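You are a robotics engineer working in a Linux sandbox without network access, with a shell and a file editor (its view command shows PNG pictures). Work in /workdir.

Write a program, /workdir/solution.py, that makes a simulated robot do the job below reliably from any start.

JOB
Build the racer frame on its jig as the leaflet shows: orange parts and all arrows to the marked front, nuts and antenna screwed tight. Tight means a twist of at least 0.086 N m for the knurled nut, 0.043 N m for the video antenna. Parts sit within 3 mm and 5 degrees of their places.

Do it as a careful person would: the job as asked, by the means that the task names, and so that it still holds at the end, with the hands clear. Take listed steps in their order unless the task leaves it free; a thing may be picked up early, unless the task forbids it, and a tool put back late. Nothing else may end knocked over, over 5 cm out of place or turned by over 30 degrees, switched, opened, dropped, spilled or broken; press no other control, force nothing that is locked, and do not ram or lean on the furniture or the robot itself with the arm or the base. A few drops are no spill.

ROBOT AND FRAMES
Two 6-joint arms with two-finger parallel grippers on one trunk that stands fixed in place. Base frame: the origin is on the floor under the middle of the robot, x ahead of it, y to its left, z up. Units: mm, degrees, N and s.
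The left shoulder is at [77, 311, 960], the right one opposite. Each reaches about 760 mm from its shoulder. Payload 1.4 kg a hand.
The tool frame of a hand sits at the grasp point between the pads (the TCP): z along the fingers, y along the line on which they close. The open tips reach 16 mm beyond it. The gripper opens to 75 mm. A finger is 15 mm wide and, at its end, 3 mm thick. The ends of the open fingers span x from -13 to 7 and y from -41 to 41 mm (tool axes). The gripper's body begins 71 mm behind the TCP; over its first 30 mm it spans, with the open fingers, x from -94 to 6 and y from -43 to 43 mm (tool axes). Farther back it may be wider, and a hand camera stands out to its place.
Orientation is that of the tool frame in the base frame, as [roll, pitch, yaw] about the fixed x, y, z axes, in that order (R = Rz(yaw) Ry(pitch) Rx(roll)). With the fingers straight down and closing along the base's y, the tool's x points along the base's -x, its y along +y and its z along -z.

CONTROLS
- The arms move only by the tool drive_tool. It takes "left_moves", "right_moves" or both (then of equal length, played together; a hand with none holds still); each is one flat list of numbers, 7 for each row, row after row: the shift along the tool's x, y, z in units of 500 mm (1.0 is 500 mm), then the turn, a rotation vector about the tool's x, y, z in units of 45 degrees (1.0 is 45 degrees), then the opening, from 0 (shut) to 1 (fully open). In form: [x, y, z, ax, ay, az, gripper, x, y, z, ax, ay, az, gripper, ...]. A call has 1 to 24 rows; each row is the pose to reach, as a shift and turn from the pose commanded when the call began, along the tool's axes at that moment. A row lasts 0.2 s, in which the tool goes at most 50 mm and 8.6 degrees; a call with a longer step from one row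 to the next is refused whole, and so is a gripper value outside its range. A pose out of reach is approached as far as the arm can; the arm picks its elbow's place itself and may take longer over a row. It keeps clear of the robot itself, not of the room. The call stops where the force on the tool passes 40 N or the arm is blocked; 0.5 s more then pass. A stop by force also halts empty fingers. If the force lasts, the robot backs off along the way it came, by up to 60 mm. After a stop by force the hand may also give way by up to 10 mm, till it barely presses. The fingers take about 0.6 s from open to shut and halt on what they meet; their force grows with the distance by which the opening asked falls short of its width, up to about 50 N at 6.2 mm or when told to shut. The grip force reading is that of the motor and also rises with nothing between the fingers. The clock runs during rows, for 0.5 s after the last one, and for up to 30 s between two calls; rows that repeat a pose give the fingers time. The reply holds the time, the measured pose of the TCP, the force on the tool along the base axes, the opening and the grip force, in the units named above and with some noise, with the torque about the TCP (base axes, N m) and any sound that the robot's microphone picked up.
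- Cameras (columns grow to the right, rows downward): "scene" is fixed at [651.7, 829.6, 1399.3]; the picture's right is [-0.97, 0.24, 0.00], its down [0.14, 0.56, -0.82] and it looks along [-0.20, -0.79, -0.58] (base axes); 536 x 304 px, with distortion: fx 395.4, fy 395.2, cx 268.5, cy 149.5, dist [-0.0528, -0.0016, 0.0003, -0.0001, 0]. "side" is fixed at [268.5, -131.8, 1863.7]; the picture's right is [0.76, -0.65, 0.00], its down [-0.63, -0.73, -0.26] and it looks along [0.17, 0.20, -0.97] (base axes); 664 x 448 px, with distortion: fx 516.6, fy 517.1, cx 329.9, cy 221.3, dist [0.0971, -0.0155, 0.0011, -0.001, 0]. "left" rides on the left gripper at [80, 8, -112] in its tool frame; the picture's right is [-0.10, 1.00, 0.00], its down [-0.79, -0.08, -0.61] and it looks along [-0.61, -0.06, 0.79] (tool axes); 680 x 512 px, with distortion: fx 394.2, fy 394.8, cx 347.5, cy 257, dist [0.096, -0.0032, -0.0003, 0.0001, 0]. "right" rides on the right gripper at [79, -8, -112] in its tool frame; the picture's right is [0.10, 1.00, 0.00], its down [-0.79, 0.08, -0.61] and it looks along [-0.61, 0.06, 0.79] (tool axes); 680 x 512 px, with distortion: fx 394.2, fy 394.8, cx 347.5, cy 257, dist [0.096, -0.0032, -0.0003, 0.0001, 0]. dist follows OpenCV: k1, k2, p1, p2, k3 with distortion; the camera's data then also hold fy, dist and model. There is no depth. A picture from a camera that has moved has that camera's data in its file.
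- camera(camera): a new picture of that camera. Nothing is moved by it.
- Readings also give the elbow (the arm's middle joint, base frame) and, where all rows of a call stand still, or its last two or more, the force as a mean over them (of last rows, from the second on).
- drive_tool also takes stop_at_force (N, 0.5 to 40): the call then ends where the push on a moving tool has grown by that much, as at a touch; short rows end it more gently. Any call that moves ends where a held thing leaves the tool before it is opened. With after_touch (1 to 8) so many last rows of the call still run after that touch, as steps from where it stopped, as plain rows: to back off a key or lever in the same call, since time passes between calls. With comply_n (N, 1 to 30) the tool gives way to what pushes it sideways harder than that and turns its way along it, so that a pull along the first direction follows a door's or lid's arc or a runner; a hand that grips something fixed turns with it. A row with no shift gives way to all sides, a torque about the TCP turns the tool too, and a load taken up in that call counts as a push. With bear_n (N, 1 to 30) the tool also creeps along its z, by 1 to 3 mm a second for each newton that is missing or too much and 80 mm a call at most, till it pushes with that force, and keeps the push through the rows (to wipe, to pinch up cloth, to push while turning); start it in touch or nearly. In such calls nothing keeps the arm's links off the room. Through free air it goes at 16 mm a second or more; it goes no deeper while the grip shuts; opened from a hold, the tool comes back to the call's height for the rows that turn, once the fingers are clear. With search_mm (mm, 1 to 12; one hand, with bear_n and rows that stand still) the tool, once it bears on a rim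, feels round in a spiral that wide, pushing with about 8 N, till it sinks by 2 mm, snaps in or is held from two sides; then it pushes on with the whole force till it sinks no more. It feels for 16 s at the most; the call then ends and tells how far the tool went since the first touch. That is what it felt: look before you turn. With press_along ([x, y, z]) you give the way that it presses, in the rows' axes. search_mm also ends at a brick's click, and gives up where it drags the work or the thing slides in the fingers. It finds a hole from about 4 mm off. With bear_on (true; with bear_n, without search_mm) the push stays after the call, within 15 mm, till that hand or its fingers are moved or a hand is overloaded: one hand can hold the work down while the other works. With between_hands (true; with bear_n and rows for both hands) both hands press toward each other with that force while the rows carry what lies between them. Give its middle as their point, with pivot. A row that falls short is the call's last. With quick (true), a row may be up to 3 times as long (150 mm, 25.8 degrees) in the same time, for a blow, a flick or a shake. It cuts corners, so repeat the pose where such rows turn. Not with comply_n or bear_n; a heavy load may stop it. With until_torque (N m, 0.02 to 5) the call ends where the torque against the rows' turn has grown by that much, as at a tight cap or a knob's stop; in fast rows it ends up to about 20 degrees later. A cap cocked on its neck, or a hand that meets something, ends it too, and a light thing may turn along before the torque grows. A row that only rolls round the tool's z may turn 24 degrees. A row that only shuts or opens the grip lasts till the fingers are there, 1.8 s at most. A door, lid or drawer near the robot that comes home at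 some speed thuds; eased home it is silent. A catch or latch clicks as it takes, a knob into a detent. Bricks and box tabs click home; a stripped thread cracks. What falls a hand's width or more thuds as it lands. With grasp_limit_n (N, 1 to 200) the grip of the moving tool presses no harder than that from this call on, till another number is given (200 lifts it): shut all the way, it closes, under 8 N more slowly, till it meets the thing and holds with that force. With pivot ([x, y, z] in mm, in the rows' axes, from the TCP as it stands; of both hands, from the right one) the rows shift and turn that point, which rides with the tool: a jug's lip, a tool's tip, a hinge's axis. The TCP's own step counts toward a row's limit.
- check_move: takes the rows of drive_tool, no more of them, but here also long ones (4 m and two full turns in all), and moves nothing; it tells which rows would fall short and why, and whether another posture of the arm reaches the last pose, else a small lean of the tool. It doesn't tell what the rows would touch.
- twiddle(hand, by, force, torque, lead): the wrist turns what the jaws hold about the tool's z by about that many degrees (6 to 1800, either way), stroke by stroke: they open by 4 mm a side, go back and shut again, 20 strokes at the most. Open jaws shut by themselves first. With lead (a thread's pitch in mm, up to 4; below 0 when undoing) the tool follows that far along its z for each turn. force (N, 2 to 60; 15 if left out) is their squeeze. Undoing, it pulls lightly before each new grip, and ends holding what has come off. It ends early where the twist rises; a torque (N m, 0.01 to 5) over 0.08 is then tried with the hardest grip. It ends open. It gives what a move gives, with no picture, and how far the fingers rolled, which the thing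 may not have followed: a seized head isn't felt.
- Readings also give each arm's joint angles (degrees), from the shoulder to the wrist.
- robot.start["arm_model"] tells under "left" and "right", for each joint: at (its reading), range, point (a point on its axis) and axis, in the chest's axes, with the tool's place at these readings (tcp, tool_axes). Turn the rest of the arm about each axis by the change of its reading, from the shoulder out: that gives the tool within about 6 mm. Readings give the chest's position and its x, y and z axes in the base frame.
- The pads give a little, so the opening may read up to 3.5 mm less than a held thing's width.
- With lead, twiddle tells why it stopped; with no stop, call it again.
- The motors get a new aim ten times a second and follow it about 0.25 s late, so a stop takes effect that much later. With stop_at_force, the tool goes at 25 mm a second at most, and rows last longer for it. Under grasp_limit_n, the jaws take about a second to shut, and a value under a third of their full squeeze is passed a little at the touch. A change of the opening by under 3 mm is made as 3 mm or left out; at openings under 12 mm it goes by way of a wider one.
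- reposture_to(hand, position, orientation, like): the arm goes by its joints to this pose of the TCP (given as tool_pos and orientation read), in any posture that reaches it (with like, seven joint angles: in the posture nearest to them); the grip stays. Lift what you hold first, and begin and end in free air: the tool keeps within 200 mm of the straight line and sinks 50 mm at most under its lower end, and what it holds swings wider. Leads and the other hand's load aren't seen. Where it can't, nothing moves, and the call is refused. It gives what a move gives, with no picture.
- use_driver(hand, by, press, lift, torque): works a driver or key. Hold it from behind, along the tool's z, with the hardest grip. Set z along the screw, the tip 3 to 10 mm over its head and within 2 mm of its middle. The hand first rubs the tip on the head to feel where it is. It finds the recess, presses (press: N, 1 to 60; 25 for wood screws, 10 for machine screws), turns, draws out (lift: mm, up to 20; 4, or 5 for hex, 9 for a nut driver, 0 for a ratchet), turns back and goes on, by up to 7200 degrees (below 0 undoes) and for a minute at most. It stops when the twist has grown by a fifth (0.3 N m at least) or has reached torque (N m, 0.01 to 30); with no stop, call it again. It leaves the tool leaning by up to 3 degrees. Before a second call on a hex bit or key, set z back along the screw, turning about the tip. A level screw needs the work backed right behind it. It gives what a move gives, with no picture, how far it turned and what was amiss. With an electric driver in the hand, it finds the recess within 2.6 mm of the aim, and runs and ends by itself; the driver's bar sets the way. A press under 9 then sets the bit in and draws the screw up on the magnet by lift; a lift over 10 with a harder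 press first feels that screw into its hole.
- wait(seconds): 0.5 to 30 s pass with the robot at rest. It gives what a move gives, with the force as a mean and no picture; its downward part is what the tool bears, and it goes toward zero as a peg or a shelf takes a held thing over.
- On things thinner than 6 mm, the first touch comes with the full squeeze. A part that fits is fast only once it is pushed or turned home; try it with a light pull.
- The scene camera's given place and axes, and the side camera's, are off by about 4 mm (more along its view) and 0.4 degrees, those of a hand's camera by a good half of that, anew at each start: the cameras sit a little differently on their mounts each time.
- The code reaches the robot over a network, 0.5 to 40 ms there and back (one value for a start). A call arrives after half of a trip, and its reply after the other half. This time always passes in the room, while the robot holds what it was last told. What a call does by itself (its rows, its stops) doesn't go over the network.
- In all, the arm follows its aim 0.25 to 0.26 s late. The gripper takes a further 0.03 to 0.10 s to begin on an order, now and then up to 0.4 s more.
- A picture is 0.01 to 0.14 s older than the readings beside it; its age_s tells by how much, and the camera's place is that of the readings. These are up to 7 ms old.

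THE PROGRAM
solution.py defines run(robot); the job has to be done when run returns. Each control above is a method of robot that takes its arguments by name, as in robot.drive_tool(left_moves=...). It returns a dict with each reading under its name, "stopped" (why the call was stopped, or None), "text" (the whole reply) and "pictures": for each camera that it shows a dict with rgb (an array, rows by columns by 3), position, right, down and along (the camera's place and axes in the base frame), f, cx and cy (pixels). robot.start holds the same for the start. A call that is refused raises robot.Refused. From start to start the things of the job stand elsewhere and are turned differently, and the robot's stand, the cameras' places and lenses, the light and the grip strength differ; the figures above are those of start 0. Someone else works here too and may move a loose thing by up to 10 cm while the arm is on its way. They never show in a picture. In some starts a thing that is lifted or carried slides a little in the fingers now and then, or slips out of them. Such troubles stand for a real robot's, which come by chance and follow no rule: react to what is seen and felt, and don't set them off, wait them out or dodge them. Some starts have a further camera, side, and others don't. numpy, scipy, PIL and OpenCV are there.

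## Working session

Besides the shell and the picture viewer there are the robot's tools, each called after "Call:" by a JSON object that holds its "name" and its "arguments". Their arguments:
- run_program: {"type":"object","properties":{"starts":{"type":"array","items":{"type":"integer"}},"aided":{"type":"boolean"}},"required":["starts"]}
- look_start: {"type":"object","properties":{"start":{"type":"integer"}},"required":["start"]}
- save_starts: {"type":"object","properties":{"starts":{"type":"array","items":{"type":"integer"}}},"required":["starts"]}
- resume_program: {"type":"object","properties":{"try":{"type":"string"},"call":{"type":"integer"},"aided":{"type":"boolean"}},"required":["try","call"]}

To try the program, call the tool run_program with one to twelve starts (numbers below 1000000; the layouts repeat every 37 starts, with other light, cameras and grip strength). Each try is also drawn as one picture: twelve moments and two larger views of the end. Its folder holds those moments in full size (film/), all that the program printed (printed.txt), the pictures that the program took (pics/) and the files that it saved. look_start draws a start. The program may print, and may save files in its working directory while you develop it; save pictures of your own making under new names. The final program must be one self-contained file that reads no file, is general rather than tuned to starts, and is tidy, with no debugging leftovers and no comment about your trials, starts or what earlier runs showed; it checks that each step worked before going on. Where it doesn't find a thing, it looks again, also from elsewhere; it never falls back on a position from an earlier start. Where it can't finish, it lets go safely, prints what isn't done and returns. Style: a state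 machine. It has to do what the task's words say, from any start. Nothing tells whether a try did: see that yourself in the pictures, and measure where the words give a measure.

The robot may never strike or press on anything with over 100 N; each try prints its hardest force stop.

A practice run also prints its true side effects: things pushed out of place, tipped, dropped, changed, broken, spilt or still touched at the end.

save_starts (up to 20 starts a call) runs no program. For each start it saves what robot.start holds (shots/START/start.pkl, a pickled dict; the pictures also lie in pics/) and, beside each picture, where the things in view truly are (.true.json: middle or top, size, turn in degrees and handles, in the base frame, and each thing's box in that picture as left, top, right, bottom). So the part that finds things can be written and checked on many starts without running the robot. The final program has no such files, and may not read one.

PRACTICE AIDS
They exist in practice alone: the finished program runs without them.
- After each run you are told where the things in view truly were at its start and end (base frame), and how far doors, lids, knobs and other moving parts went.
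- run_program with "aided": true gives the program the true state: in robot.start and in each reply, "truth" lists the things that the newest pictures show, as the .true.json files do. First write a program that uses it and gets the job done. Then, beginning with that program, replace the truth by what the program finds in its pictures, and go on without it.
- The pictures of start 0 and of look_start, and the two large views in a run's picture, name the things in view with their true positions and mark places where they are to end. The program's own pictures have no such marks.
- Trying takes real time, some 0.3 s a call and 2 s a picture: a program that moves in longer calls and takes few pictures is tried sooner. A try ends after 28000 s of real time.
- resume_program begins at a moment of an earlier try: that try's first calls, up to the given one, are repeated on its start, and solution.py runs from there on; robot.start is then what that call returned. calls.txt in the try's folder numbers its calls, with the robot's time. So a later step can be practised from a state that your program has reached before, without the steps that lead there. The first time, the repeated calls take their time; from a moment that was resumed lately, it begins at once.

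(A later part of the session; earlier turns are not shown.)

```bash
cd /workdir; cat src/40_arm.py src/50_kinds.py
```

```text
# ---------------------------------------------------------------- the arms

UPPER, FORE, ELBOW_BEND, WRIST, SHOULDER_OUT = 264.0, 252.2, 13.77 * DEG, 74.0, 20.0
TCP_FROM_WRIST = np.array([44.0, 0.0, 166.3])
DOWN = np.diag([-1.0, 1.0, -1.0])
LOWEST = np.array([-140, -88, 30, -88, -88, -118]) * DEG
HIGHEST = np.array([140, 118, 175, 88, 88, 118]) * DEG
OPEN = 75.0


def hand_pose(point, yaw, tilt):
    """The tool at a point: its fingers lean forward by tilt, and forward is at yaw."""
    return pose(point) @ turn(y=-tilt, z=yaw) @ pose(R=DOWN)


def forward(q):
    """Tool pose in the shoulder's frame, its Jacobian (tool frame) and the joints' loads."""
    swing = turn(z=q[0] / DEG)[:3, :3]
    out, across = swing[:, 0], swing[:, 1]
    pitch = q[1] + q[2] + q[3] - math.pi
    shoulder = SHOULDER_OUT * out
    elbow = shoulder + UPPER * (math.sin(q[1]) * out + math.cos(q[1]) * UP)
    fore = q[1] + q[2] - ELBOW_BEND
    wrist = elbow + FORE * (math.sin(fore) * out + math.cos(fore) * UP)
    link = swing @ rotation([0, pitch, 0])
    centre = wrist - WRIST * link[:, 2]
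    R = link @ rotation([q[4], 0, 0]) @ rotation([0, 0, q[5]]) @ DOWN
    tcp = centre + R @ TCP_FROM_WRIST
    points = np.array([0 * UP, shoulder, elbow, wrist, centre, centre])
    axes = np.array([UP, across, across, across, link[:, 0], -R[:, 2]])
    J = np.vstack([R.T @ np.cross(axes, tcp - points).T, R.T @ axes.T])
    masses = np.array([0, 1.2, 1.0, 0.4, 0.4, 0.7])
    middles = np.array([shoulder, (shoulder + elbow) / 2, (elbow + wrist) / 2, (wrist + centre) / 2,
                        centre, tcp + R @ [-40, 0, -90]])
    levers = np.cumsum((masses[:, None] * middles)[::-1], 0)[::-1] - np.cumsum(masses[::-1])[::-1, None] * points
    return pose(tcp, R), J, (np.cross(levers, -0.00981 * UP) * axes).sum(1)


def backward(T, least_bend=0.0):
    """Joint angles for tool poses in the shoulder's frame, and the degrees left to any limit."""
    R = T[..., :3, :3] @ DOWN
    centre = T[..., :3, 3] - T[..., :3, :3] @ TCP_FROM_WRIST
    swing = np.arctan2(centre[..., 1], centre[..., 0])
    c, s = np.cos(swing)[..., None], np.sin(swing)[..., None]
    out, across = c * R[..., 0, :] + s * R[..., 1, :], c * R[..., 1, :] - s * R[..., 0, :]
    pitch = np.arctan2(out[..., 2], R[..., 2, 2])
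    u = np.hypot(centre[..., 0], centre[..., 1]) + WRIST * np.sin(pitch) - SHOULDER_OUT
    z = centre[..., 2] + WRIST * np.cos(pitch)
    cosine = (u * u + z * z - UPPER ** 2 - FORE ** 2) / (2 * UPPER * FORE)
    bend = np.arccos(np.clip(cosine, -1, math.cos(least_bend)))
    upper = np.arctan2(u, z) - np.arctan2(FORE * np.sin(bend), UPPER + FORE * np.cos(bend))
    elbow = bend + ELBOW_BEND
    q = np.stack([swing, upper, elbow, pitch + math.pi - upper - elbow,
                  -np.arcsin(np.clip(across[..., 2], -1, 1)), np.arctan2(across[..., 0], across[..., 1])], -1)
    room = np.minimum(q - LOWEST, HIGHEST - q).min(-1) / DEG
    return q, room - 100 * np.maximum(cosine - 1, 0)


def tool_reading(reply, hand):
    return pose(reply[hand + "_tool_pos"]) @ turn(*reply[hand + "_orientation"])


def between(A, B, mm, degrees):
    """Poses from A (left out) to B, in steps of at most that length and turn."""
    count = max(1, math.ceil(max(norm(B[:3, 3] - A[:3, 3]) / mm, angle_between(A, B) / degrees)))
    return [blend(A, B, (i + 1) / count) for i in range(count)]


def hand_distance(points, opening):
    """Rough signed distance of points (tool frame) from the hand with its camera."""
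    x, y, z = points[..., 0], np.abs(points[..., 1]), points[..., 2]

    def box(*sides):
        sides = np.array(sides)
        return np.sqrt((np.maximum(sides, 0) ** 2).sum(0)) + np.minimum(sides.max(0), 0)

    back = np.interp(z, (-71, -55, -40, -20, 0, 16), (-94, -72, -50, -31, -16, -4))
    outer = np.interp(z, (-71, -45, -28, -8, 4, 16), (28, 21.5, 14, 7.2, 4.9, 3)) + opening / 2
    inner = np.interp(z, (-62, -8, 4), (3, 1, 0)) + opening / 2
    finger = box(np.maximum(x - 6.5, 0.78 * (back - x)), np.maximum(inner - y, 0.95 * (y - outer)),
                 np.maximum(z - 16, -71 - z))
    body = box(np.abs(x + 42) - 53, y - max(46, opening / 2 + 28), np.abs(z + 84) - 22)
    wrist = box(np.abs(x + 50) - 48, y - 48, np.abs(z + 190) - 85)
    camera = box(np.abs(x - 45) - 50, y - 22, np.abs(z + 120) - 20)
    return np.minimum(np.minimum(finger, body), np.minimum(wrist, camera))


def hand_corners(opening):
    """The points of the hand that can come nearest to a flat top (tool frame)."""
    tip, body = opening / 2 + 3, max(46, opening / 2 + 28)
    side = [(6.5, tip, 16), (-4, tip, 16), (-95, body, -62), (11, body, -62), (95, 22, -100), (95, 22, -140)]
    return np.array(side + [(x, -y, z) for x, y, z in side])


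class Trouble(Exception):
    """A step that did not work out."""


class Arm:
    """One arm. Its readings are off; a Kalman filter learns by how much from the pictures.

    The errors are: joint offsets, joint flex under load, the shoulder's pose, the hand's
    pose, and a rest that holds only near the pose of the last picture.
    """

    REST = spread(0.6, 0.15)

    def __init__(self, robot, hand, board):
        start = robot.start
        self.robot, self.hand = robot, hand
        points = start["arm_model"][hand]["point"]
        chest = pose(start["chest position"], np.array(start["chest axes"]).T)
        self.shoulder = chest @ shift(points[0][0], points[0][1], points[1][2])
        self.stand = inv(board) @ self.shoulder
        self.rig = self.mount = inv(tool_reading(start, hand)) @ View(start["pictures"][hand]).given
        self.mount_cov = spread(2.8, 0.25)
        self.fingers = [finger_shape(1), finger_shape(-1)]
        self.errors = np.zeros(30)
        self.cov = np.zeros((30, 30))
        blocks = (np.eye(6) * (2.2 * DEG) ** 2, np.eye(6) * (0.5 * DEG) ** 2,
                  carry(spread(8, 0.6), inv(self.stand)), spread(0.4, 0.25), self.REST)
        for i, block in enumerate(blocks):
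            self.cov[6 * i:6 * i + 6, 6 * i:6 * i + 6] = block
        self._take(start)
        self.aim = self.pictured = self.read
        self.trim = np.zeros(6)
        self.grip = min(1.0, self.opening / OPEN)
        self.held = None

    def _take(self, reply):
        self.read = inv(self.shoulder) @ tool_reading(reply, self.hand)
        self.opening = reply[self.hand + "_gripper_width"]
        self.force = np.array(reply[self.hand + "_force"])
        self.torque = np.array(reply[self.hand + "_torque"])
        self.stopped = reply.get("stopped")

    def _ends(self):
        e = self.errors
        return self.stand @ untwist(e[12:18]), untwist(e[18:24] + e[24:])

    def _model(self, read):
        """The true pose for a reading, and how it changes with the errors."""
        q = backward(read)[0]
        load = forward(q + self.errors[:6])[2]
        T, J, _ = forward(q + self.errors[:6] + self.errors[6:12] * load)
        stand, hand = self._ends()
        return stand @ T @ hand, np.hstack([J, J * load, adjoint(inv(T)), np.eye(6), np.eye(6)])

    def true(self, read):
        return self._model(read)[0]

    @property
    def tool(self):
        return self.true(self.read)

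    def joints(self, tools):
        """Joint readings for true poses (flex left out), and the degrees left to any limit."""
        stand, hand = self._ends()
        q, room = backward(inv(stand) @ tools @ inv(hand))
        q = q - self.errors[:6] - self.errors[6:12] * [0, 6, 4, 0.5, 0, 0]
        return q, np.where(room < -12, room, np.minimum(q - LOWEST, HIGHEST - q).min(-1) / DEG)

    def reading(self, tool):
        stand, hand = self._ends()
        q = backward(inv(stand) @ tool @ inv(hand))[0]
        read = forward(q - self.errors[:6] - self.errors[6:12] * forward(q)[2])[0]
        return forward(backward(read, LOWEST[2] - ELBOW_BEND - DEG)[0])[0]

    def picture(self):
        """A new picture, with the board's expected pose in it and that pose's covariance."""
        view = View(self.robot.camera(camera=self.hand)["pictures"][self.hand])
        self.read = inv(self.shoulder) @ view.given @ inv(self.rig)
        way = norm(self.read[:3, 3] - self.pictured[:3, 3]) + 3 * angle_between(self.read, self.pictured)
        fade = np.r_[np.ones(24), np.full(6, math.exp(-(way + 8) / 200))]
        self.errors = self.errors * fade
        self.cov = self.cov * np.outer(fade, fade)
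        self.cov[24:, 24:] += (1 - fade[-1] ** 2) * self.REST
        self.pictured = self.read
        if self.mount_cov is not None:
            self.calibrate(view)
        view.fingers = [(shape, inv(self.mount) @ shift(y=side * self.opening / 2))
                        for shape, side in zip(self.fingers, (1, -1))]
        tool, H = self._model(self.read)
        return view, inv(tool @ self.mount), carry(H @ self.cov @ H.T, tool)

    def calibrate(self, view):
        """Finds where the camera sits on the hand, from the fingers' edges."""
        jaws = Shape()
        for shape, side in zip(self.fingers, (1, -1)):
            jaws.add(shape, shift(y=side * self.opening / 2))
        guess = Guess(jaws, inv(self.rig), carry(self.mount_cov, self.rig))
        view.sight(guess, [])
        fit = view.locate(guess, [], 2500, 3)
        note('mount', self.hand, fit.share, twist(inv(self.rig) @ inv(fit.T)))  #D
        if fit.share > 0.55:
            self.mount = inv(fit.T)
            self.mount_cov = None if fit.share > 0.75 else self.mount_cov

    def learn(self, board):
        """Takes in the board's pose as fitted in the last picture."""
        seen = inv(board.T) @ inv(self.mount)
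        for _ in range(3):
            tool, H = self._model(self.read)
            expected = H @ self.cov @ H.T
            gain = self.cov @ H.T @ np.linalg.inv(expected)
            self.errors = self.errors + gain @ twist(inv(tool) @ seen)
        self.cov = self.cov - gain @ (expected - carry(board.cov, inv(tool))) @ gain.T

    def drive(self, aims, grip=None, **options):
        """Plays poses (as read) row by row. Tells whether the arm got through unstopped."""
        self.grip = self.grip if grip is None else float(np.clip(grip / OPEN, 0, 1))
        for first in range(0, len(aims), 24):
            rows = []
            for aim in aims[first:first + 24]:
                step = twist(inv(self.aim) @ aim)
                rows += [*(step[:3] / 500), *(step[3:] / DEG / 45), self.grip]
            self._take(self.robot.drive_tool(**{self.hand + "_moves": [float(v) for v in rows]}, **options))
            trace(self, aims[first:first + 24])  #D
            self.aim = aim
            if self.stopped or norm(self.read[:3, 3] - aim[:3, 3]) > 40:
                note('stopped', self.hand, self.stopped, twist(inv(aim) @ self.read))  #D
                self.aim, self.trim = self.read, np.zeros(6)
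                return False
        return True

    def move(self, tools, grip=None, mm=40, degrees=7.5, hold=0, **options):
        """Goes through true poses, with the trim that makes up for the joints' drag."""
        aims = []
        for tool in tools:
            aim = self.reading(pose(tool[:3, 3] + self.trim[:3], rotation(self.trim[3:]) @ tool[:3, :3]))
            aims += between(aims[-1] if aims else self.aim, aim, mm, degrees)
        return self.drive(aims + aims[-1:] * hold, grip, **options)

    def miss(self, tool):
        """The shift and turn (world axes) that are left to a true pose."""
        now = self.tool
        return np.concatenate([tool[:3, 3] - now[:3, 3], rotvec(tool[:3, :3] @ now[:3, :3].T)])

    def retrim(self, tool, gain=0.7):
        most = np.array([8, 8, 16, 3 * DEG, 3 * DEG, 3 * DEG])
        self.trim = np.clip(self.trim + gain * self.miss(tool), -most, most)

    def off(self, tool, points):
        """How far the worst of some points of the tool is off sideways, and their mean height."""
        off = apply(self.tool, points) - apply(tool, points)
        note('  off', off.mean(0), -self.miss(tool)[3:] / DEG, 'worst', np.linalg.norm(off[:, :2], axis=1).max(), 'trim', self.trim * [1, 1, 1, 57, 57, 57], 'F', self.force)  #D
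        return np.linalg.norm(off[:, :2], axis=1).max(), off[:, 2].mean()

    def settle(self, tool, across=1.0, along=1.0, tries=6, points=np.zeros((1, 3)), grip=None):
        """Nudges the tool till some points of it are that near their places, across and along z."""
        for _ in range(tries):
            if not self.move([tool], grip, mm=6, degrees=2, hold=1):
                raise Trouble("the hand ran into something")
            sideways, height = self.off(tool, points)
            if sideways < across and abs(height) < along:
                return True
            self.retrim(tool)
        return False

    def jaws(self, opening, rows=3, **options):
        self.drive([self.aim] * rows, opening, **options)


# ---------------------------------------------------------------- what can be done with each kind

class Kind:
    """A kind of part: how it looks, how it can lie and how it can be held.

    rests lists the directions (own frame) that may point down, the usual ones first.
    A contact is (middle, directions of the approach about z, width, depths of the tips, cost).
    holes lists (x, y, z of the hole's lower end). twin is the turn about z that changes nothing.
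    """

    def __init__(self, name, shape, colour, patch, rests, contacts, holes, usual=1, twin=360):
        self.name, self.shape, self.colour, self.patch = name, shape, colour, patch
        self.twin, self.usual, self.rival = twin, usual, None
        self.holes = np.array(holes, float)
        self.cloud = shape.cloud()
        self.middle = (self.cloud.min(0) + self.cloud.max(0)) / 2
        self.radius = np.linalg.norm(self.cloud - self.middle, axis=1).max()
        self.anchor = shape.spots[shape.spots[:, 6] == colour, :3].mean(0)
        self.rests = [self.resting(unit(down)) for down in rests]
        self.twins = np.array([turn(z=yaw) for yaw in range(0, 360, twin or 15)])
        rows = [row for contact in contacts for row in self.holds(*contact)]
        self.grasps, self.widths, self.touches, self.costs = (np.array(column) for column in zip(*rows))

    def resting(self, down):
        axis = np.cross(down, -UP)
        axis = unit(axis) if norm(axis) > 1e-6 else np.array([1.0, 0, 0])
        T = pose(R=rotation(axis * math.acos(-down[2])))
        return shift(z=-apply(T, self.cloud)[:, 2].min()) @ T

    def holds(self, middle, yaws, width, depths, cost, tilts=range(-30, 61, 6)):
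        for yaw, tilt, (rank, depth) in itertools.product(yaws, tilts, enumerate(depths)):
            slope = np.clip(tilt, 0, 90) * DEG
            d = depth / (math.cos(slope) + math.sin(slope)) if depth < 9 else depth - 2 * math.sin(2 * slope)
            G = hand_pose(middle, yaw, tilt) @ shift(min(d, 7) - 6, 0, d - 16)
            if hand_distance(apply(inv(G), self.cloud), width + 2).min() > -0.2:
                yield G, width, middle, cost + 0.4 * rank


def all_kinds():
    around, steep = range(0, 360, 15), range(-96, 133, 6)
    down, sides = (0, 0, -1), [(0, 1, 0), (0, -1, 0)]
    outer, inner = [(*(c * OUTER), 0) for c in CORNERS], [(*(c * INNER), 0) for c in CORNERS]
    sleeves = [(0, OUTER, 7), (0, -OUTER, 7)]
    waist = [((x, 0, 1), (0,), 42, (5.5, 3.5, 1.3), abs(x) / 10) for x in (0, 4, -4)]
    kinds = {}
    for colour, name in ((ORANGE, "orange"), (BLUE, "blue")):
        kinds[name] = Kind(
            name + " motor arm", motor_shape(colour), colour, 24, [down, (0, 1, 0.3), (0, -1, 0.3)],
            [((0, 0, 15), around, 26, (6.5,), 1.0), ((-40, 0, 2.5), (0, 180), 12.4, (6, 1.3), 0.0)],
            [((x - 80) * math.sqrt(2), 0, 0) for x in (OUTER, INNER)])
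    kinds["clamp"] = Kind("arm clamp", clamp_shape(), GREY, 30, [down], waist, outer + inner, twin=180)
    kinds["top"] = Kind("top plate", top_shape(), GREY, 30, [down], waist, outer, twin=180)
    for key, name, shape, colour, width in (("speed", "speed controller", speed_shape(), GREEN, 40),
                                            ("flight", "flight controller", flight_shape(), RED, 38)):
        kinds[key] = Kind(name, shape, colour, 18, [down],
                          [((0, 0, 4), range(0, 360, 90), width, (5, 2.8), 0)], inner)
    kinds["cage"] = Kind(
        "camera cage", cage_shape(), ORANGE, 24, [down, (-1, 0, 0), (-0.45, 1, 0), (-0.45, -1, 0), (0, 0, 1)],
        [((x, 0, 22), (0, 180), 28, (10, 6), abs(x + 28) / 10, steep) for x in (-28, -32)]
        + [((0, y, 23), around[::2], 10.7, (8,), 3) for y in (OUTER, -OUTER)], sleeves)
    kinds["tail"] = Kind(
        "tail mount", tail_shape(), BLUE, 20, [down, (1, 0, 0), (0.45, 1, 0), (0.45, -1, 0), (0, 0, 1)],
        [((x, 0, 21), (0, 180), 27.6, (10, 6), abs(x - 29) / 10, steep) for x in (29, 34)]
        + [((29, 0, 22), (90, 270), 25.6, (9,), 0.3)]
        + [((0, y, 23), around[::2], 10.7, (8,), 3) for y in (OUTER, -OUTER)], sleeves, usual=2)
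    kinds["nut"] = Kind("knurled nut", nut_shape(), PURPLE, 8, [down, (1, 0, 0)],
                        [((0, 0, 6.5), (0,), 15, (4.8, 3.3), 0, steep)], [(0, 0, 0)], twin=0)
    kinds["antenna"] = Kind("video antenna", antenna_shape(), RED, 9, [down, (1, 0, -0.05)],
                            [((0, 0, 45), (0,), 16.6, (6, 4), 0, steep)], [(0, 0, 0)], usual=2, twin=0)
    for a, b in (("orange", "blue"), ("clamp", "top")):
        kinds[a].rival, kinds[b].rival = kinds[b], kinds[a]
    return kinds


class Thing:
    """One part. T is its pose in the world, or in the tool's frame while it is held."""

    def __init__(self, kind):
        self.kind = kind
        self.T = self.cov = self.last = self.goal = self.holder = self.width = None
        self.near = 1e9

    @property
    def lying(self):
        return self.T is not None and self.holder is None

    def lose(self):
        if self.T is not None:
            self.last = (self.holder.tool @ self.T if self.holder else self.T)[:3, 3]
        if self.holder:
            self.holder.held = None
        self.T = self.holder = self.goal = None
        self.near = 1e9
```

```bash
cd /workdir; cat src/60_world.py
```

```text
# ---------------------------------------------------------------- the bench as it is known

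MAT_LEVEL = -11.0
SEEN_WELL, SEEN_BADLY = 0.55, 0.36


def on_board(points, margin=0.0):
    x, y = np.asarray(points)[..., 0], np.asarray(points)[..., 1]
    return (np.abs(x + 30) < 150 + margin) & (np.abs(y) < 340 + margin)


def ground(points, margin=0.0):
    return np.where(on_board(points, margin), 0.0, MAT_LEVEL)


def support(points, margin=0.0):
    """The level of the highest fixed top under any of some points."""
    x, y = points[:, 0], points[:, 1]
    tops = [top for x0, x1, middle, top in RAILS
            if ((x > x0 - margin) & (x < x1 + margin) & (np.abs(y - middle) < 4 + margin)).any()]
    return max(tops, default=ground(points, margin).max())


def doubt_about(T, point, mm, degrees):
    """Covariance in T's own frame of shifts and turns along the world's axes about its point."""
    return carry(spread(np.array(mm), np.array(degrees)), inv(T) @ pose(apply(T, point)))


def find_board(robot):
    """The board's pose in the base frame, from the fixed cameras."""
    shape = Shape()
    shape.add(board_shape(), np.eye(4))
    shape.add(base_shape(), np.eye(4))
    shape.edges = np.vstack([shape.edges[shape.edges[:, 2] < 0.1], shape.edges[shape.edges[:, 2] > 0.1][::6]])
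    shape.spots = np.vstack([shape.spots[shape.spots[:, 6] >= MAT], shape.spots[shape.spots[:, 6] < MAT][::5]])
    best = None
    for name in ("scene", "side"):
        if name not in robot.start["pictures"]:
            continue
        view = View(robot.start["pictures"][name])
        guess = Guess(shape, inv(view.given) @ shift(520, 0, 740), spread(np.array([80, 100, 10]), np.array([0.3, 0.3, 3])))
        view.sight(guess, [])
        guess = view.locate(guess, [], 8000, 4)
        if best is None or guess.quality > best[0]:
            best = guess.quality, view.given @ guess.T
    note('board', best[0], twist(best[1]))  #D
    return best[1]


class World:
    """The board, the parts and the two arms, kept up to date from the hands' pictures."""

    def __init__(self, robot):
        self.robot = robot
        self.board = board_shape()
        self.kinds = all_kinds()
        counts = dict(orange=2, blue=2, nut=4)
        self.things = [Thing(kind) for key, kind in self.kinds.items() for _ in range(counts.get(key, 1))]
        self.frame = Thing(Kind("bottom plate", base_shape(), GREY, 30, [], [((0, 0, 99), (0,), 1, (1,), 0)], []))
        self.frame.T, self.frame.goal, self.frame.cov = np.eye(4), np.eye(4), np.zeros((6, 6))
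        self.disturb()
        leaflet = [(145 + 0.7 * z, y, z - 11) for y in range(-270, 271, 15) for z in range(0, 271, 15)]
        tray = [(x, y, 15) for x in range(135, 270, 15) for y in range(240, 390, 15)]
        rim = [(-180, y, 0) for y in range(-340, 341, 3)] + [(x, y, 0) for x in range(-180, 121, 3) for y in (-340, 340)]
        self.fixtures = np.vstack([self.board.cloud(self.board.solids[1:]), leaflet, tray, rim])
        place = find_board(robot)
        self.arms = [Arm(robot, hand, place) for hand in ("left", "right")]

    def lying(self):
        return [thing for thing in [self.frame] + self.things if thing.lying]

    def missing(self):
        return [thing for thing in self.things if thing.T is None]

    def disturb(self):
        """Allows for what a touch may have done to the frame and the parts on it."""
        for thing in self.lying():
            if thing.goal is not None:
                thing.cov = thing.cov + spread(np.array([0.5, 0.5, 0.15]), np.array([0.15, 0.15, 0.4]))

    def obstacles(self, but=()):
        return np.vstack([self.fixtures] + [apply(t.T, t.kind.cloud) for t in self.lying() if t not in but])

    def look(self, arm, wanted=None):
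        """Takes a picture and fits the board and all things to it. Gives each thing's fit."""
        view, T, cov = arm.picture()
        board = Guess(self.board, T, cov)
        guesses = {thing: Guess(thing.kind.shape, thing.T, thing.cov, board) for thing in self.lying()
                   if view.within(apply(T @ thing.T, thing.kind.middle), -150)}
        if arm.held:
            guesses[arm.held] = Guess(arm.held.kind.shape, inv(arm.mount) @ arm.held.T, arm.held.cov)
        everything = [board, *guesses.values()]

        def bodies(but=None):
            return [(g.shape, g.seen) for g in everything if g is not but]

        def sight_all():
            for g in everything:
                view.sight(g, bodies(g))

        sight_all()
        if not self.place_camera(view, board, [g for g in everything if g.parent]):
            note('  camera not placed', arm.hand)  #D
            if np.trace(cov[3:, 3:]) > (1.0 * DEG) ** 2:
                film(view, everything, arm, self)  #D
                return {}
        elif np.abs(view.project(apply(board.T, arm.tool[:3, 3] * [1, 1, 0])) - view.project(apply(T, arm.tool[:3, 3] * [1, 1, 0]))).max() > 5:
            sight_all()
        for thing, guess in guesses.items():
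            self.follow(view, guess, bodies(guess), thing is wanted or thing is arm.held)
        gone = [thing for thing, g in guesses.items() if self.gone(thing, g, thing is wanted)
                or thing is wanted and thing.goal is None and g.exposed > 0.6 and self.mistaken(view, thing.kind, g, bodies(g))]
        doubtful = [g for g in guesses.values() if g.share < SEEN_BADLY or len(g.edges) < 12]
        view.refine([g for g in everything if g not in doubtful], (1.5, 1.0, 0.8))
        arm.learn(board)
        for thing, guess in guesses.items():
            if guess not in doubtful:
                thing.T = guess.T if guess.parent else arm.mount @ guess.T
                thing.cov = guess.cov + doubt_about(guess.T, thing.kind.middle, [0.2, 0.2, 0.1], [0.1, 0.1, 0.2])
                thing.near = min(thing.near, norm(apply(guess.seen, thing.kind.middle)))
        note('look', arm.hand, 'board', board.share, len(board.edges), 'moved', twist(inv(T @ arm.tool) @ board.T @ arm.tool) * [1, 1, 1, 57, 57, 57], ' '.join(f'{t.kind.name[:5]}:{g.share:.2f}/{g.tint:.1f}/{len(g.edges)}' for t, g in guesses.items() if len(g.edges) > 11))  #D
        for thing in gone:
            note('  gone', thing.kind.name)  #D
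            everything.remove(guesses.pop(thing))
            thing.lose()
        for thing in self.missing():
            guess = self.find(view, board, thing, bodies(), thing is wanted)
            if guess:
                guesses[thing] = guess
                everything.append(guess)
        film(view, everything, arm, self)  #D
        return guesses

    @staticmethod
    def place_camera(view, board, guesses):
        """Searches the camera's pose with all that lies on the board as one rigid thing."""
        scene = Guess(board.shape, board.T, board.doubt)
        scene.edges = np.vstack([board.edges] + [move_edges(g.edges[::2], g.T) for g in guesses])
        scene.spots = np.vstack([board.spots] + [move_spots(g.spots[::3], g.T) for g in guesses])
        if len(scene.edges) < 30:
            return False
        turns = math.sqrt(np.trace(board.doubt[3:, 3:])) / DEG
        fit = None
        for widen in (1, 0.2, 2.5):
            other = view.locate(scene, None, int(np.clip(4000 * turns ** 1.5, 500, 16000)), 3, 1.6 * widen * board.doubt)
            fit = other if fit is None or other.share > fit.share else fit
            if fit.share > 0.62:
                break
        if fit.share < (0.5 if turns > 1 else 0.3):
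            return False
        board.T, board.cov = fit.T, fit.cov
        return True

    @staticmethod
    def follow(view, guess, bodies, matters):
        """Brings a guess onto its thing, searching wider if it matters and isn't there."""
        if len(guess.edges) < 12:
            return
        cov = guess.doubt + spread(0.3, 0.3)
        if guess.parent:
            cov = cov + carry(guess.parent.cov, inv(guess.T))
        fit = view.locate(guess, None, 300 if matters else 120, 2 if matters else 1, 2 * cov)
        if fit.share < (0.62 if matters else SEEN_BADLY) and len(guess.edges) > 25:
            wide = cov + carry(spread(3, 6), pose(guess.edges[:, :3].mean(0)))
            other = view.locate(guess, bodies, 3000, 3, wide)
            if other.share > max(fit.share + 0.1, SEEN_WELL - 0.05) and len(other.edges) > 0.6 * len(fit.edges):
                fit, guess.doubt = other, wide
        guess.T = inv(guess.parent.T) @ fit.T if guess.parent else fit.T
        guess.edges, guess.spots, guess.share, guess.tint = fit.edges, fit.spots, fit.share, fit.tint

    @staticmethod
    def mistaken(view, kind, guess, bodies):
        """Whether the kind that looks much like this one fits the place better."""
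        if not kind.rival or len(guess.edges) < 25:
            return False
        fits = [Guess(k.shape, guess.seen, spread(0.5, 0.5)) for k in (kind, kind.rival)]
        for fit in fits:
            view.sight(fit, bodies)
            view.refine([fit], (1.2, 0.8))
        return fits[1].quality > fits[0].quality + 0.02

    @staticmethod
    def gone(thing, guess, wanted):
        if thing.holder or thing.goal is not None or len(guess.edges) < 25:
            return False
        if wanted:
            return guess.exposed > 0.3 and guess.quality < 0.65
        return guess.exposed > 0.7 and guess.share < SEEN_BADLY and guess.quality < 0.5

    def find(self, view, board, thing, bodies, thorough):
        """Looks all over a picture for a thing whose place isn't known."""
        kind = thing.kind
        best = None
        for rests in (kind.rests[:kind.usual], kind.rests[kind.usual:] if thorough else []):
            for T in self.candidates(view, board, kind, rests, bodies):
                guess = self.fit_resting(view, board, kind, T, bodies)
                if guess and (best is None or guess.quality > best.quality):
                    best = guess
            if best and best.quality > 0.95:
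                break
        if best is None or best.share < SEEN_WELL or best.quality < 0.8:
            return None
        thing.T, thing.cov = best.T, 2 * best.cov + carry(board.cov, inv(best.T)) + spread(0.3, 0.3)
        thing.near = norm(apply(best.seen, kind.middle))
        note('  found', kind.name, best.T[:3, 3], 'yaw', heading(best.T), 'lean', lean(best.T), 'share', best.share, best.tint, best.exposed, 'dist', thing.near)  #D
        return best

    def candidates(self, view, board, kind, rests, bodies):
        """The few poses that best match patches of the kind's colour which nothing explains."""
        eye = inv(board.T)

        def on_level(pixel, z):
            ray = eye[:3, :3] @ view.rays(pixel)[0]
            return eye[:3, 3] + ray * (z - eye[2, 3]) / min(ray[2], -1e-3)

        scale = view.focal[0] / min(400, norm(on_level(view.centre * [1, 0.5], 0) - eye[:3, 3]))
        taken = [apply(t.T, t.kind.cloud[::7]) for t in self.lying() if kind.colour in t.kind.shape.spots[:, 6]]
        taken = cKDTree(np.vstack(taken + [self.fixtures[:1]])[:, :2])
        found = []
        for pixel in view.peaks(kind.colour, kind.patch * scale, 30) if rests else ():
            point = on_level(pixel, kind.anchor[2])
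            seen = apply(board.T, point[None])
            if (not on_board(point, 110) or point[0] > 150 or norm(seen) > 520 or taken.query(point[:2])[0] < 5
                    or not view.uncovered(seen, [body for body in bodies if body[0] is not self.board][-1:])[0]):
                continue
            reach = view.focal[0] / norm(seen) * max(3, 0.5 * kind.patch)
            blur = 2 if reach < 9 else 4
            steps = np.arange(-reach, reach + 1, 0.8 * blur)
            shifts = np.array(list(itertools.product(steps - steps.mean(), repeat=2)))
            for rest in rests:
                anchor = apply(rest, kind.anchor)
                z = support(point + level(circle(kind.radius / 2, 16), 0)) + anchor[2]
                upright = lean(rest) < 1
                for yaw in range(0, max(1, kind.twin) if upright else 360, 6 if kind.radius > 45 else 10):
                    lie = turn(z=yaw) @ pose(-anchor) @ rest
                    scores = view.sweep(kind.shape, board.T @ pose(on_level(pixel, z)) @ lie, shifts, blur)
                    found.append((scores.max(), pose(on_level(pixel + shifts[scores.argmax()], z)) @ lie))
        chosen = []
        for score, T in sorted(found, key=lambda f: -f[0]):
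            if len(chosen) < 3 and score > max(0.75, 0.85 * max(f[0] for f in found)) and all(
                    norm(apply(T, kind.middle) - apply(C, kind.middle)) > 8 or angle_between(T, C) > 25 for C in chosen):
                chosen.append(T)
        return chosen

    def fit_resting(self, view, board, kind, T, bodies):
        """Fits a thing near T: flat on a known level if that agrees, else perched anyhow."""
        def fitted(T, mm, degrees, count):
            guess = Guess(kind.shape, board.T @ T, doubt_about(T, kind.middle, mm, degrees))
            view.sight(guess, bodies)
            return view.locate(guess, bodies, count, 2)

        def on_level(T, z):
            eye, middle = inv(board.T)[:3, 3], apply(T, kind.middle)
            rise = z - apply(T, kind.cloud)[:, 2].min()
            return pose((middle - eye) * rise / (middle - eye)[2]) @ T

        best = fitted(T, [3, 3, 3], [0.3, 0.3, 4], 500)
        if best.exposed < 0.55:
            return None
        rough = inv(board.T) @ best.T
        middle = apply(rough, kind.middle)
        lies = [(z, on_level(rough, z)) for z in (MAT_LEVEL, 0, 7, 8)]
        lies = [T for z, T in lies if z in (support(apply(T, kind.cloud), m) for m in (-3, 1))]
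        if best.share > SEEN_BADLY and lies:
            best = max((fitted(T, [1, 1, 0.3], [0.3, 0.3, 1.5], 100) for T in lies), key=lambda g: g.quality)
        if best.share < 0.7 and kind.radius > 10:
            perched = fitted(T, [4, 4, 5], [11, 11, 8], 4000)
            if perched.share > best.share + 0.07:
                best = perched
        best.T, best.parent = inv(board.T) @ best.T, board
        if self.mistaken(view, kind, best, bodies):
            return None
        cloud = apply(best.T, kind.cloud[::3])
        others = [t for t in self.lying() if norm(apply(t.T, t.kind.middle) - middle) < t.kind.radius + kind.radius]
        overlap = max((np.mean(cKDTree(apply(t.T, t.kind.cloud)).query(cloud)[0] < 3) for t in others), default=0)
        return best if best.exposed > 0.55 and len(best.edges) > 20 and overlap < 0.25 else None
```

```bash
cd /workdir; cat src/70_plan.py src/75_skills.py
```

```text
# ---------------------------------------------------------------- planning

OUTER_TIP, INNER_TIP, STUD = 62.5, 49.5, np.array([32.93, 0, 38.5])
REGRASP_COST = 5.0


def raised(T, mm):
    return shift(z=mm) @ T


def hand_clearance(tool, opening, obstacles, rises=(0,)):
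    """The hand's least distance from the obstacles, at each of some heights over a pose."""
    local = apply(inv(tool), obstacles)
    up, out = tool[2, :3], []
    middle = local - up * np.mean(rises)
    reach = np.abs(up) * np.ptp(rises) + 22
    local = local[(np.abs(middle[:, 0]) < 100 + reach[0]) & (np.abs(middle[:, 1]) < 68 + reach[1])
                  & (middle[:, 2] < 16 + reach[2])]
    for rise in rises:
        out.append(hand_distance(local - up * rise, opening).min(initial=22))
    return np.array(out)


def entry_height(thing, seat):
    """How far over its seat a thing first meets a pin."""
    holes = apply(seat, thing.kind.holes)
    far = np.abs(holes[:, :2]).max(1)
    tips = np.where(far > 45, 20 + STUD[2], np.where(far > 21, OUTER_TIP, INNER_TIP))
    return (tips - holes[:, 2]).max(), (tips - holes[:, 2]).min()


class Station:
    """One place where a thing may lie, and what each arm and grasp would cost there."""

    def __init__(self, thing, T, arms, grasps, widths, obstacles, seat=False, extra=0.0):
        self.thing, self.T, self.arms, self.widths, self.seat = thing, T, arms, widths, seat
        self.obstacles, self.extra, self.details = obstacles, extra, {}
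        self.poses = T @ thing.kind.twins
        self.tools = tools = self.poses[:, None] @ grasps
        self.slack = 1.0 * (np.arange(len(grasps)) >= len(thing.kind.grasps))
        top = entry_height(thing, T)[0] + 5 if seat else 10
        slant = np.degrees(np.arccos(np.clip(-tools[..., 2, 2], -1, 1)))
        cost = (np.maximum(slant - 15, 0) / 30) ** 2 + 1.5 * np.maximum(tools[..., 2, 0], 0)
        cost = cost + seat * 0.5 * np.maximum(slant - 44, 0)
        corners = np.array([hand_corners(w + 8) for w in widths])
        corners = np.einsum("knij,ncj->knci", tools[..., :3, :3], corners) + tools[..., None, :3, 3]
        over = corners[..., 2] - ground(corners, 3)
        tips, rest = over[..., [0, 1, 6, 7]].min(-1), over[..., [2, 3, 4, 5, 8, 9, 10, 11]].min(-1)
        cost = cost + np.where((tips < -0.9) | (rest < 8), np.inf, 1.2 * np.maximum(1.5 - tips, 0) ** 2)
        cost = cost + 6 * np.abs(tools[..., 2, 1])
        self.cost = np.array([cost] * len(arms))
        for i, arm in enumerate(arms):
            room = np.inf
            for height in (0, top):
                q, left = arm.joints(shift(z=height) @ tools)
                room = np.minimum(room, np.minimum(left, 0.7 * (q[..., 2] / DEG - 35) + self.slack * 3))
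            self.cost[i] += np.where(room < 1.5, np.inf, 4 * np.exp(-np.maximum(room, 0) / 7))

    def check(self, arm, twin, grasp):
        """Tests one hold for collisions, once. Tells whether that had been done before."""
        if (twin, grasp) in self.details:
            return True
        tool, width = self.tools[twin, grasp], self.widths[grasp]
        slack = self.slack[grasp]
        if self.seat:
            first, last = entry_height(self.thing, self.T)
            rises = np.r_[0, np.arange(1.5, first + 14, 2.5)]
            gaps = np.minimum(*(hand_clearance(tool, w, self.obstacles, rises) for w in (width, width + 5)))
            gaps = np.minimum.accumulate(gaps[::-1])[::-1] + slack
            costs = np.where((gaps > 0.8) & (rises <= max(0, last - 5)), 0.2 * rises + 5 / np.maximum(gaps, 0.1) ** 1.5, np.inf)
            cost, detail = costs.min(), rises[costs.argmin()]
        else:
            around = np.vstack([self.obstacles, apply(self.poses[twin], self.thing.kind.cloud)])
            openings = (width + 13, width + 7)
            gaps = [hand_clearance(tool, w, around, (0, 4, 9, 15, 23, 33)).min() for w in openings]
            gap = min(max(gaps), hand_clearance(tool, width, self.obstacles)[0] + 0.7) + slack
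            cost, detail = 5 / gap ** 1.5 if gap > 0.8 else np.inf, openings[int(np.argmax(gaps))]
        self.details[twin, grasp] = detail
        self.cost[:, twin, grasp] += cost
        return False


class Move:
    """One carry: which arm takes the thing how, and where it brings it."""

    def __init__(self, cost, arm, grasp, source, target):
        self.cost, self.arm, self.grasp = cost, arm, grasp
        self.tool, self.opening = source
        self.station, twin = target
        self.place, self.detail = self.station.poses[twin], self.station.details[twin, grasp]


def free_places(world, thing, obstacles):
    """Poses on bare parts of the board where a thing could be put down for a new grasp."""
    kind = thing.kind
    taken = np.vstack([obstacles[obstacles[:, 2] > 0.5, :2], circle(75, 40), circle(105, 60) * [1, 0.9]])
    taken = np.vstack([taken, circle(40, 20)])
    cell, corner = 2.0, np.array([-200.0, -360.0])
    free = on_board(np.stack(np.meshgrid(np.arange(170) * cell + corner[0], np.arange(360) * cell + corner[1],
                                         indexing="ij"), -1), 4).astype(np.uint8)
    i = ((taken - corner) / cell).round().astype(int)
    i = i[((i >= 0) & (i < free.shape)).all(1)]
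    free[i[:, 0], i[:, 1]] = 0
    room = cv2.distanceTransform(cv2.erode(free, np.ones((2, 2), np.uint8)), cv2.DIST_L2, 5) * cell
    grid = np.array(list(itertools.product(range(-160, 101, 10), range(-320, 321, 10))), float)
    now = thing.holder.tool @ thing.T if thing.holder else thing.T
    hubs = np.array([apply(now, kind.middle)[:2], (-120, 135), (0, 135), (-120, -140), (-120, -250), (-140, 0)])
    rests = [rest for i, rest in enumerate(kind.rests) if i == 0 or norm(rest[2, :3] - now[2, :3]) < 0.5
             or i < kind.usual and lean(now) > 45 or not kind.twin and lean(now) > 45]
    for rest in rests:
        for yaw in range(0, max(1, kind.twin) if lean(rest) < 1 else 360, 15):
            lie = turn(z=yaw) @ pose(-apply(rest, kind.middle) * [1, 1, 0]) @ rest
            i = ((grid[:, None] + apply(lie, thin(kind.cloud, 70))[:, :2] - corner) / cell).round().astype(int)
            gaps = room[np.clip(i[..., 0], 0, 169), np.clip(i[..., 1], 0, 359)].min(1)
            value = np.where(gaps < 7, 1e6, 8 * np.maximum(16 - gaps, 0))
            for k in {int(np.argmin(value + np.linalg.norm(grid - hub, axis=1))) for hub in hubs}:
                if gaps[k] >= 7:
                    yield shift(*grid[k]) @ lie, value[k] / 60 + (kind.colour == RED and not kind.twin and lean(rest) < 1)


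def plan(world, thing, seat, shun=()):
    """The first carry of the cheapest way to get a thing onto its seat (None: out of the way)."""
    kind = thing.kind
    obstacles = world.obstacles(but=[thing])
    arms, grasps, widths, costs = world.arms, kind.grasps, kind.widths, kind.costs
    if thing.holder:
        grasps, widths, costs = np.concatenate([grasps, [inv(thing.T)]]), np.r_[widths, thing.width], np.r_[costs, 0]

    def station(T, **more):
        return Station(thing, T, arms, grasps, widths, obstacles, **more)

    hold = np.full((2, len(grasps)), np.inf)
    if thing.holder:
        source = None
        hold[arms.index(thing.holder), -1] = 0
    else:
        source = station(thing.T)
        for i, arm in enumerate(arms):
            now = arm.tool
            if norm(now[:3, 3] - apply(thing.T, kind.middle)) < 130:
                source.cost[i] += 0.15 * (3 - np.einsum("knij,ij->kn", source.tools[..., :3, :3], now[:3, :3])) ** 0.5 * 4 - 0.8
            for tool in shun:
                source.cost[i] += 3 * (np.abs(source.tools[..., :3, :3] - tool[:3, :3]).max((-1, -2)) < 0.3)
    goals = [station(seat, seat=True)] if seat is not None else []
    move = cheapest(source, hold, [], goals, costs) if goals else None
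    if move is None or move.cost > REGRASP_COST + 4:
        stops = [station(T, extra=extra) for T, extra in free_places(world, thing, obstacles)]
        move = cheapest(source, hold, stops, goals, costs) if goals else cheapest(source, hold, [], stops, costs)
    return move


def cheapest(source, hold, stops, goals, costs):
    """Searches chains of up to four carries; collisions are tested only along the best one."""
    stations = stops + goals
    if not goals:
        return None
    table = np.array([s.cost.min(1) for s in stations])
    extras = np.array([s.extra for s in stations])
    for _ in range(2500):
        holds = [source.cost.min(1) + costs if source else hold]
        reached = []
        for _ in range(4 if stops else 1):
            total = (table + holds[-1]).reshape(len(table), -1)
            reached.append((total.min(1) + extras, total.argmin(1)))
            if stops:
                again = table[:len(stops)] + (reached[-1][0][:len(stops)] + REGRASP_COST)[:, None, None]
                holds.append(again.min(0) + costs)
                reached[-1] += (again.argmin(0),)
        ends = np.array([r[0][len(stops):] for r in reached])
        depth, goal = np.unravel_index(ends.argmin(), ends.shape)
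        if not np.isfinite(ends.min()):
            return None
        at, tested = len(stops) + goal, True
        for layer in range(depth, -1, -1):
            arm, grasp = np.unravel_index(reached[layer][1][at], hold.shape)
            target = stations[at]
            before = reached[layer - 1][2][arm, grasp] if layer else None
            twins = []
            for index, place in ((at, target), (before, stations[before] if layer else source)):
                if place:
                    twins.append(int(place.cost[arm, :, grasp].argmin()))
                    tested &= place.check(arm, twins[-1], grasp)
                    if index is not None:
                        table[index] = place.cost.min(1)
            at = before
        if tested:
            start = (source.tools[twins[1], grasp], source.details[twins[1], grasp]) if source else (None, None)
            return Move(ends.min(), target.arms[arm], grasp, start, (target, twins[0]))
    return None


def within_reach(arm, tool):
    """The pose itself, or the nearest one toward (or away from) the shoulder that the arm reaches."""
    inward = unit((arm.stand[:3, 3] - tool[:3, 3]) * [1, 1, 0])
    ways = np.array([pose(inward * mm) @ tool for mm in sorted(range(-60, 200, 4), key=abs)])
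    room = arm.joints(ways)[1]
    return ways[np.argmax(room > 0.5)] if room.max() > 0.5 else None


def eased(length, step):
    """Shares of a way, slow at both ends, none longer than step."""
    count = max(1, math.ceil(1.45 * length / step))
    t = (np.arange(count) + 1) / count
    return 0.2 * t + 0.8 * (1 - np.cos(math.pi * t)) / 2


def straight(A, B, step=20):
    return [blend(A, B, t) for t in eased(max(norm(B[:3, 3] - A[:3, 3]), 4 * angle_between(A, B)), step)]


def swing(arm, A, B):
    """From A to B by the joints, but never lower than along a straight slope."""
    qa, qb = (backward(arm.reading(T))[0] for T in (A, B))
    length = max(norm(B[:3, 3] - A[:3, 3]) * 1.1, 5.6 * angle_between(A, B), 5 * np.abs(qb - qa).max() / DEG)
    path = []
    for t in eased(length, 42):
        T = arm.true(forward(qa + (qb - qa) * t)[0])
        higher = within_reach(arm, raised(T, max(0, A[2, 3] + (B[2, 3] - A[2, 3]) * t - T[2, 3])))
        path.append(T if higher is None else higher)
    return path[:-1] + [B]


def route(world, arm, goal):
    """A way from where the hand is to a pose, as low as keeps it and its load clear."""
    start, obstacles = arm.tool, world.obstacles()
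    tree = cKDTree(obstacles) if arm.held else None
    opening = max(arm.opening, arm.grip * OPEN)

    def gap(T):
        points = apply(T, hand_corners(opening))
        least = hand_clearance(T, opening, obstacles)[0]
        if arm.held:
            load = apply(T @ arm.held.T, arm.held.kind.cloud[::4])
            points = np.vstack([points, load])
            least = min(least, tree.query(load, distance_upper_bound=22)[0].min())
        return min(least, (points[:, 2] - ground(points, 10)).min())

    best = None
    ends = min(gap(start), gap(goal), 8)
    top = max(start[2, 3], goal[2, 3])
    for height in (None, top, top + 15, top + 30, top + 50, top + 80, top + 120, top + 170):
        a, b = (T if height is None else within_reach(arm, raised(T, height - T[2, 3])) for T in (start, goal))
        if a is None or b is None:
            continue
        up, over, down = straight(start, a), swing(arm, a, b), straight(b, goal)
        need = 14 if norm(a[:3, 3] - b[:3, 3]) > 25 or angle_between(a, b) > 12 else ends - 1
        dense = [T for A, B in zip([a] + over, over) for T in between(A, B, 16, 7)]
        spare = min(min(gap(T) for T in dense) - need, min(gap(T) for T in up + down) - ends + 2)
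        if best is None or spare > best[0]:
            best = spare, up * (a is not start) + over + down * (b is not goal)
        if spare >= 0:
            break
    note('  route', arm.hand, 'to', goal[:3, 3], 'spare', best[0], 'height', height, 'rows', len(best[1]))  #D
    return best[1]


def viewpoint(arm, target, distance):
    """A reachable pose from which the hand's camera sees a point, clear of the fingers."""
    ray = arm.mount[:3, 3] + distance * arm.mount[:3, :3] @ unit([0, -0.3, 1])
    bearing = math.degrees(math.atan2(*(np.asarray(target)[:2] - arm.stand[:2, 3])[::-1]))
    options = [(abs(tilt - 5) / 20 + abs(yaw) / 60, hand_pose(target, yaw, tilt) @ pose(-ray))
               for tilt in range(-20, 51, 5) for yaw in (0, bearing / 2, bearing)]
    room = arm.joints(np.array([T for _, T in options]))[1]
    value = np.array([cost for cost, _ in options]) + np.maximum(8 - room, 0)
    return options[value.argmin()][1] if room[value.argmin()] > 0 else None


# ---------------------------------------------------------------- skills

SQUEEZE = 25


def fly(world, arm, goal, grip=None):
    """Brings a hand through free air to a pose."""
    if not arm.move(route(world, arm, goal), grip, hold=1):
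        raise Trouble("the hand was stopped on its way")
    arm.off(goal, np.zeros((1, 3)))  #D
    arm.retrim(goal, 0.25)


def park(world, arm):
    rest = hand_pose(apply(arm.stand, (200, 167 if arm.hand == "left" else -167, 15)), 0, 0)
    if norm(arm.tool[:3, 3] - rest[:3, 3]) > 70:
        fly(world, arm, rest)


def travel(world, arm, goal, grip=None):
    """Like fly, but first sends the other hand out of the way."""
    for other in world.arms:
        if other is not arm:
            park(world, other)
    fly(world, arm, goal, grip)


def rise(arm, mm, grip=None):
    """Goes straight up, or as nearly so as the arm reaches."""
    start = arm.tool
    path = [within_reach(arm, T) for T in straight(start, raised(start, mm), 14)]
    return arm.move([T for T in path if T is not None] or [start], grip)


def moved(kind, A, B):
    """The farthest that any point of a thing lies apart in two poses."""
    points = kind.cloud[::9] if kind.twin else kind.cloud[::9] * [0, 0, 1]
    return np.linalg.norm(apply(A, points) - apply(B, points), axis=1).max()


def reach_for(world, thing, move):
    """Brings the open fingers round a thing. Tells whether it still lay where it was planned for."""
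    arm, planned = move.arm, thing.T
    grasp = inv(planned) @ move.tool
    hover = within_reach(arm, raised(move.tool, 40))
    travel(world, arm, hover, move.opening)
    for height in (40, 14, 0):
        if height < 40:
            arm.settle(raised(thing.T @ grasp, height), 1.0 if height == 0 else 2, 0.8 if height == 0 else 3)
        world.look(arm, thing)
        if not thing.lying or moved(thing.kind, thing.T, planned) > (3 if height else 5):
            rise(arm, 40 - height)
            return False
    sideways, height = arm.off(thing.T @ grasp, np.zeros((1, 3)))
    if sideways > 1.3 or abs(height) > 1.1:
        arm.settle(thing.T @ grasp, 1.0, 0.8)
    return True


def grip(world, arm, thing, width):
    """Shuts the fingers on a thing and lifts it a little."""
    arm.jaws(0, 5, grasp_limit_n=SQUEEZE)
    note('gripped', thing.kind.name, arm.opening, 'for', width)  #D
    if not width - 5 < arm.opening < width + 2.5:
        arm.jaws(width + 10)
        raise Trouble(f"the {thing.kind.name} is not rightly between the fingers")
    thing.T, thing.cov = inv(arm.tool) @ thing.T, carry(spread(1.0, 1.5), pose(thing.kind.middle))
    thing.holder, thing.width, thing.goal, arm.held = arm, width, None, thing
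    rise(arm, 25)
    world.look(arm)
    check_hold(arm)


def check_hold(arm):
    thing = arm.held
    if thing and arm.opening < thing.width - 6:
        thing.lose()
        raise Trouble(f"the {thing.kind.name} has slipped out")


def let_go(world, arm, opening, T=None):
    """Opens the fingers; the thing is then taken to lie at T, or where it is."""
    thing = arm.held
    thing.T = arm.tool @ thing.T if T is None else T
    thing.cov = doubt_about(thing.T, thing.kind.middle, [1, 1, 1], [1, 1, 1.5])
    thing.holder = arm.held = None
    arm.jaws(opening)


def set_down(world, thing, move):
    arm, place = move.arm, move.place
    travel(world, arm, raised(place @ inv(thing.T), 20))
    check_hold(arm)
    world.look(arm)
    low = apply(inv(place @ inv(thing.T)), apply(place, thing.kind.middle) * [1, 1, 0])[None]
    arm.settle(raised(place @ inv(thing.T), 6), 2, 2, 3, low)
    arm.settle(raised(place @ inv(thing.T), 0.3), 2, 0.9, 3, low)
    let_go(world, arm, move.detail, place)
    rise(arm, 40)
    world.look(arm, thing)


def thread_on(world, thing, seat, release):
    """Sets a held thing's holes on their pins and slides it down to a height over its seat."""
    arm = thing.holder
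    first = entry_height(thing, seat)[0]

    def tool_at(height):
        return raised(world.frame.T @ seat, height) @ inv(thing.T)

    def holes():
        return apply(thing.T, thing.kind.holes)

    def sink(heights, steer):
        for height in heights:
            if not arm.move([tool_at(height)], mm=5, degrees=2):
                raise Trouble(f"the {thing.kind.name} ran into something")
            lag = arm.off(tool_at(height), holes())[1]
            if lag > 5:
                return False
            arm.trim[:2] += steer * arm.miss(tool_at(height))[:2]
        return True

    travel(world, arm, tool_at(first + 15))
    check_hold(arm)
    world.look(arm)
    for _ in range(5):
        arm.settle(tool_at(first + 8), 1.0, 2.0, 3, holes())
        for _ in range(4):
            arm.settle(tool_at(first + 3.5), 0.6, 1.3, 6, holes())
            world.look(arm)
            check_hold(arm)
            if arm.off(tool_at(first + 3.5), holes())[0] < 0.75:
                break
        sink(first - np.array([-1.5, 0.5, 2.5, 4.5, 6.5]), 0.3)
        world.disturb()
        world.look(arm)
        if arm.off(tool_at(first), holes())[1] < -2.5:
            break
        note('not engaged')  #D
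    else:
        raise Trouble(f"the {thing.kind.name} does not go onto its pins")
    sink(np.linspace(first - 6.5, release, 2 + int((first - release) / 6))[1:], 0.3)
    world.disturb()
    world.look(arm)
```

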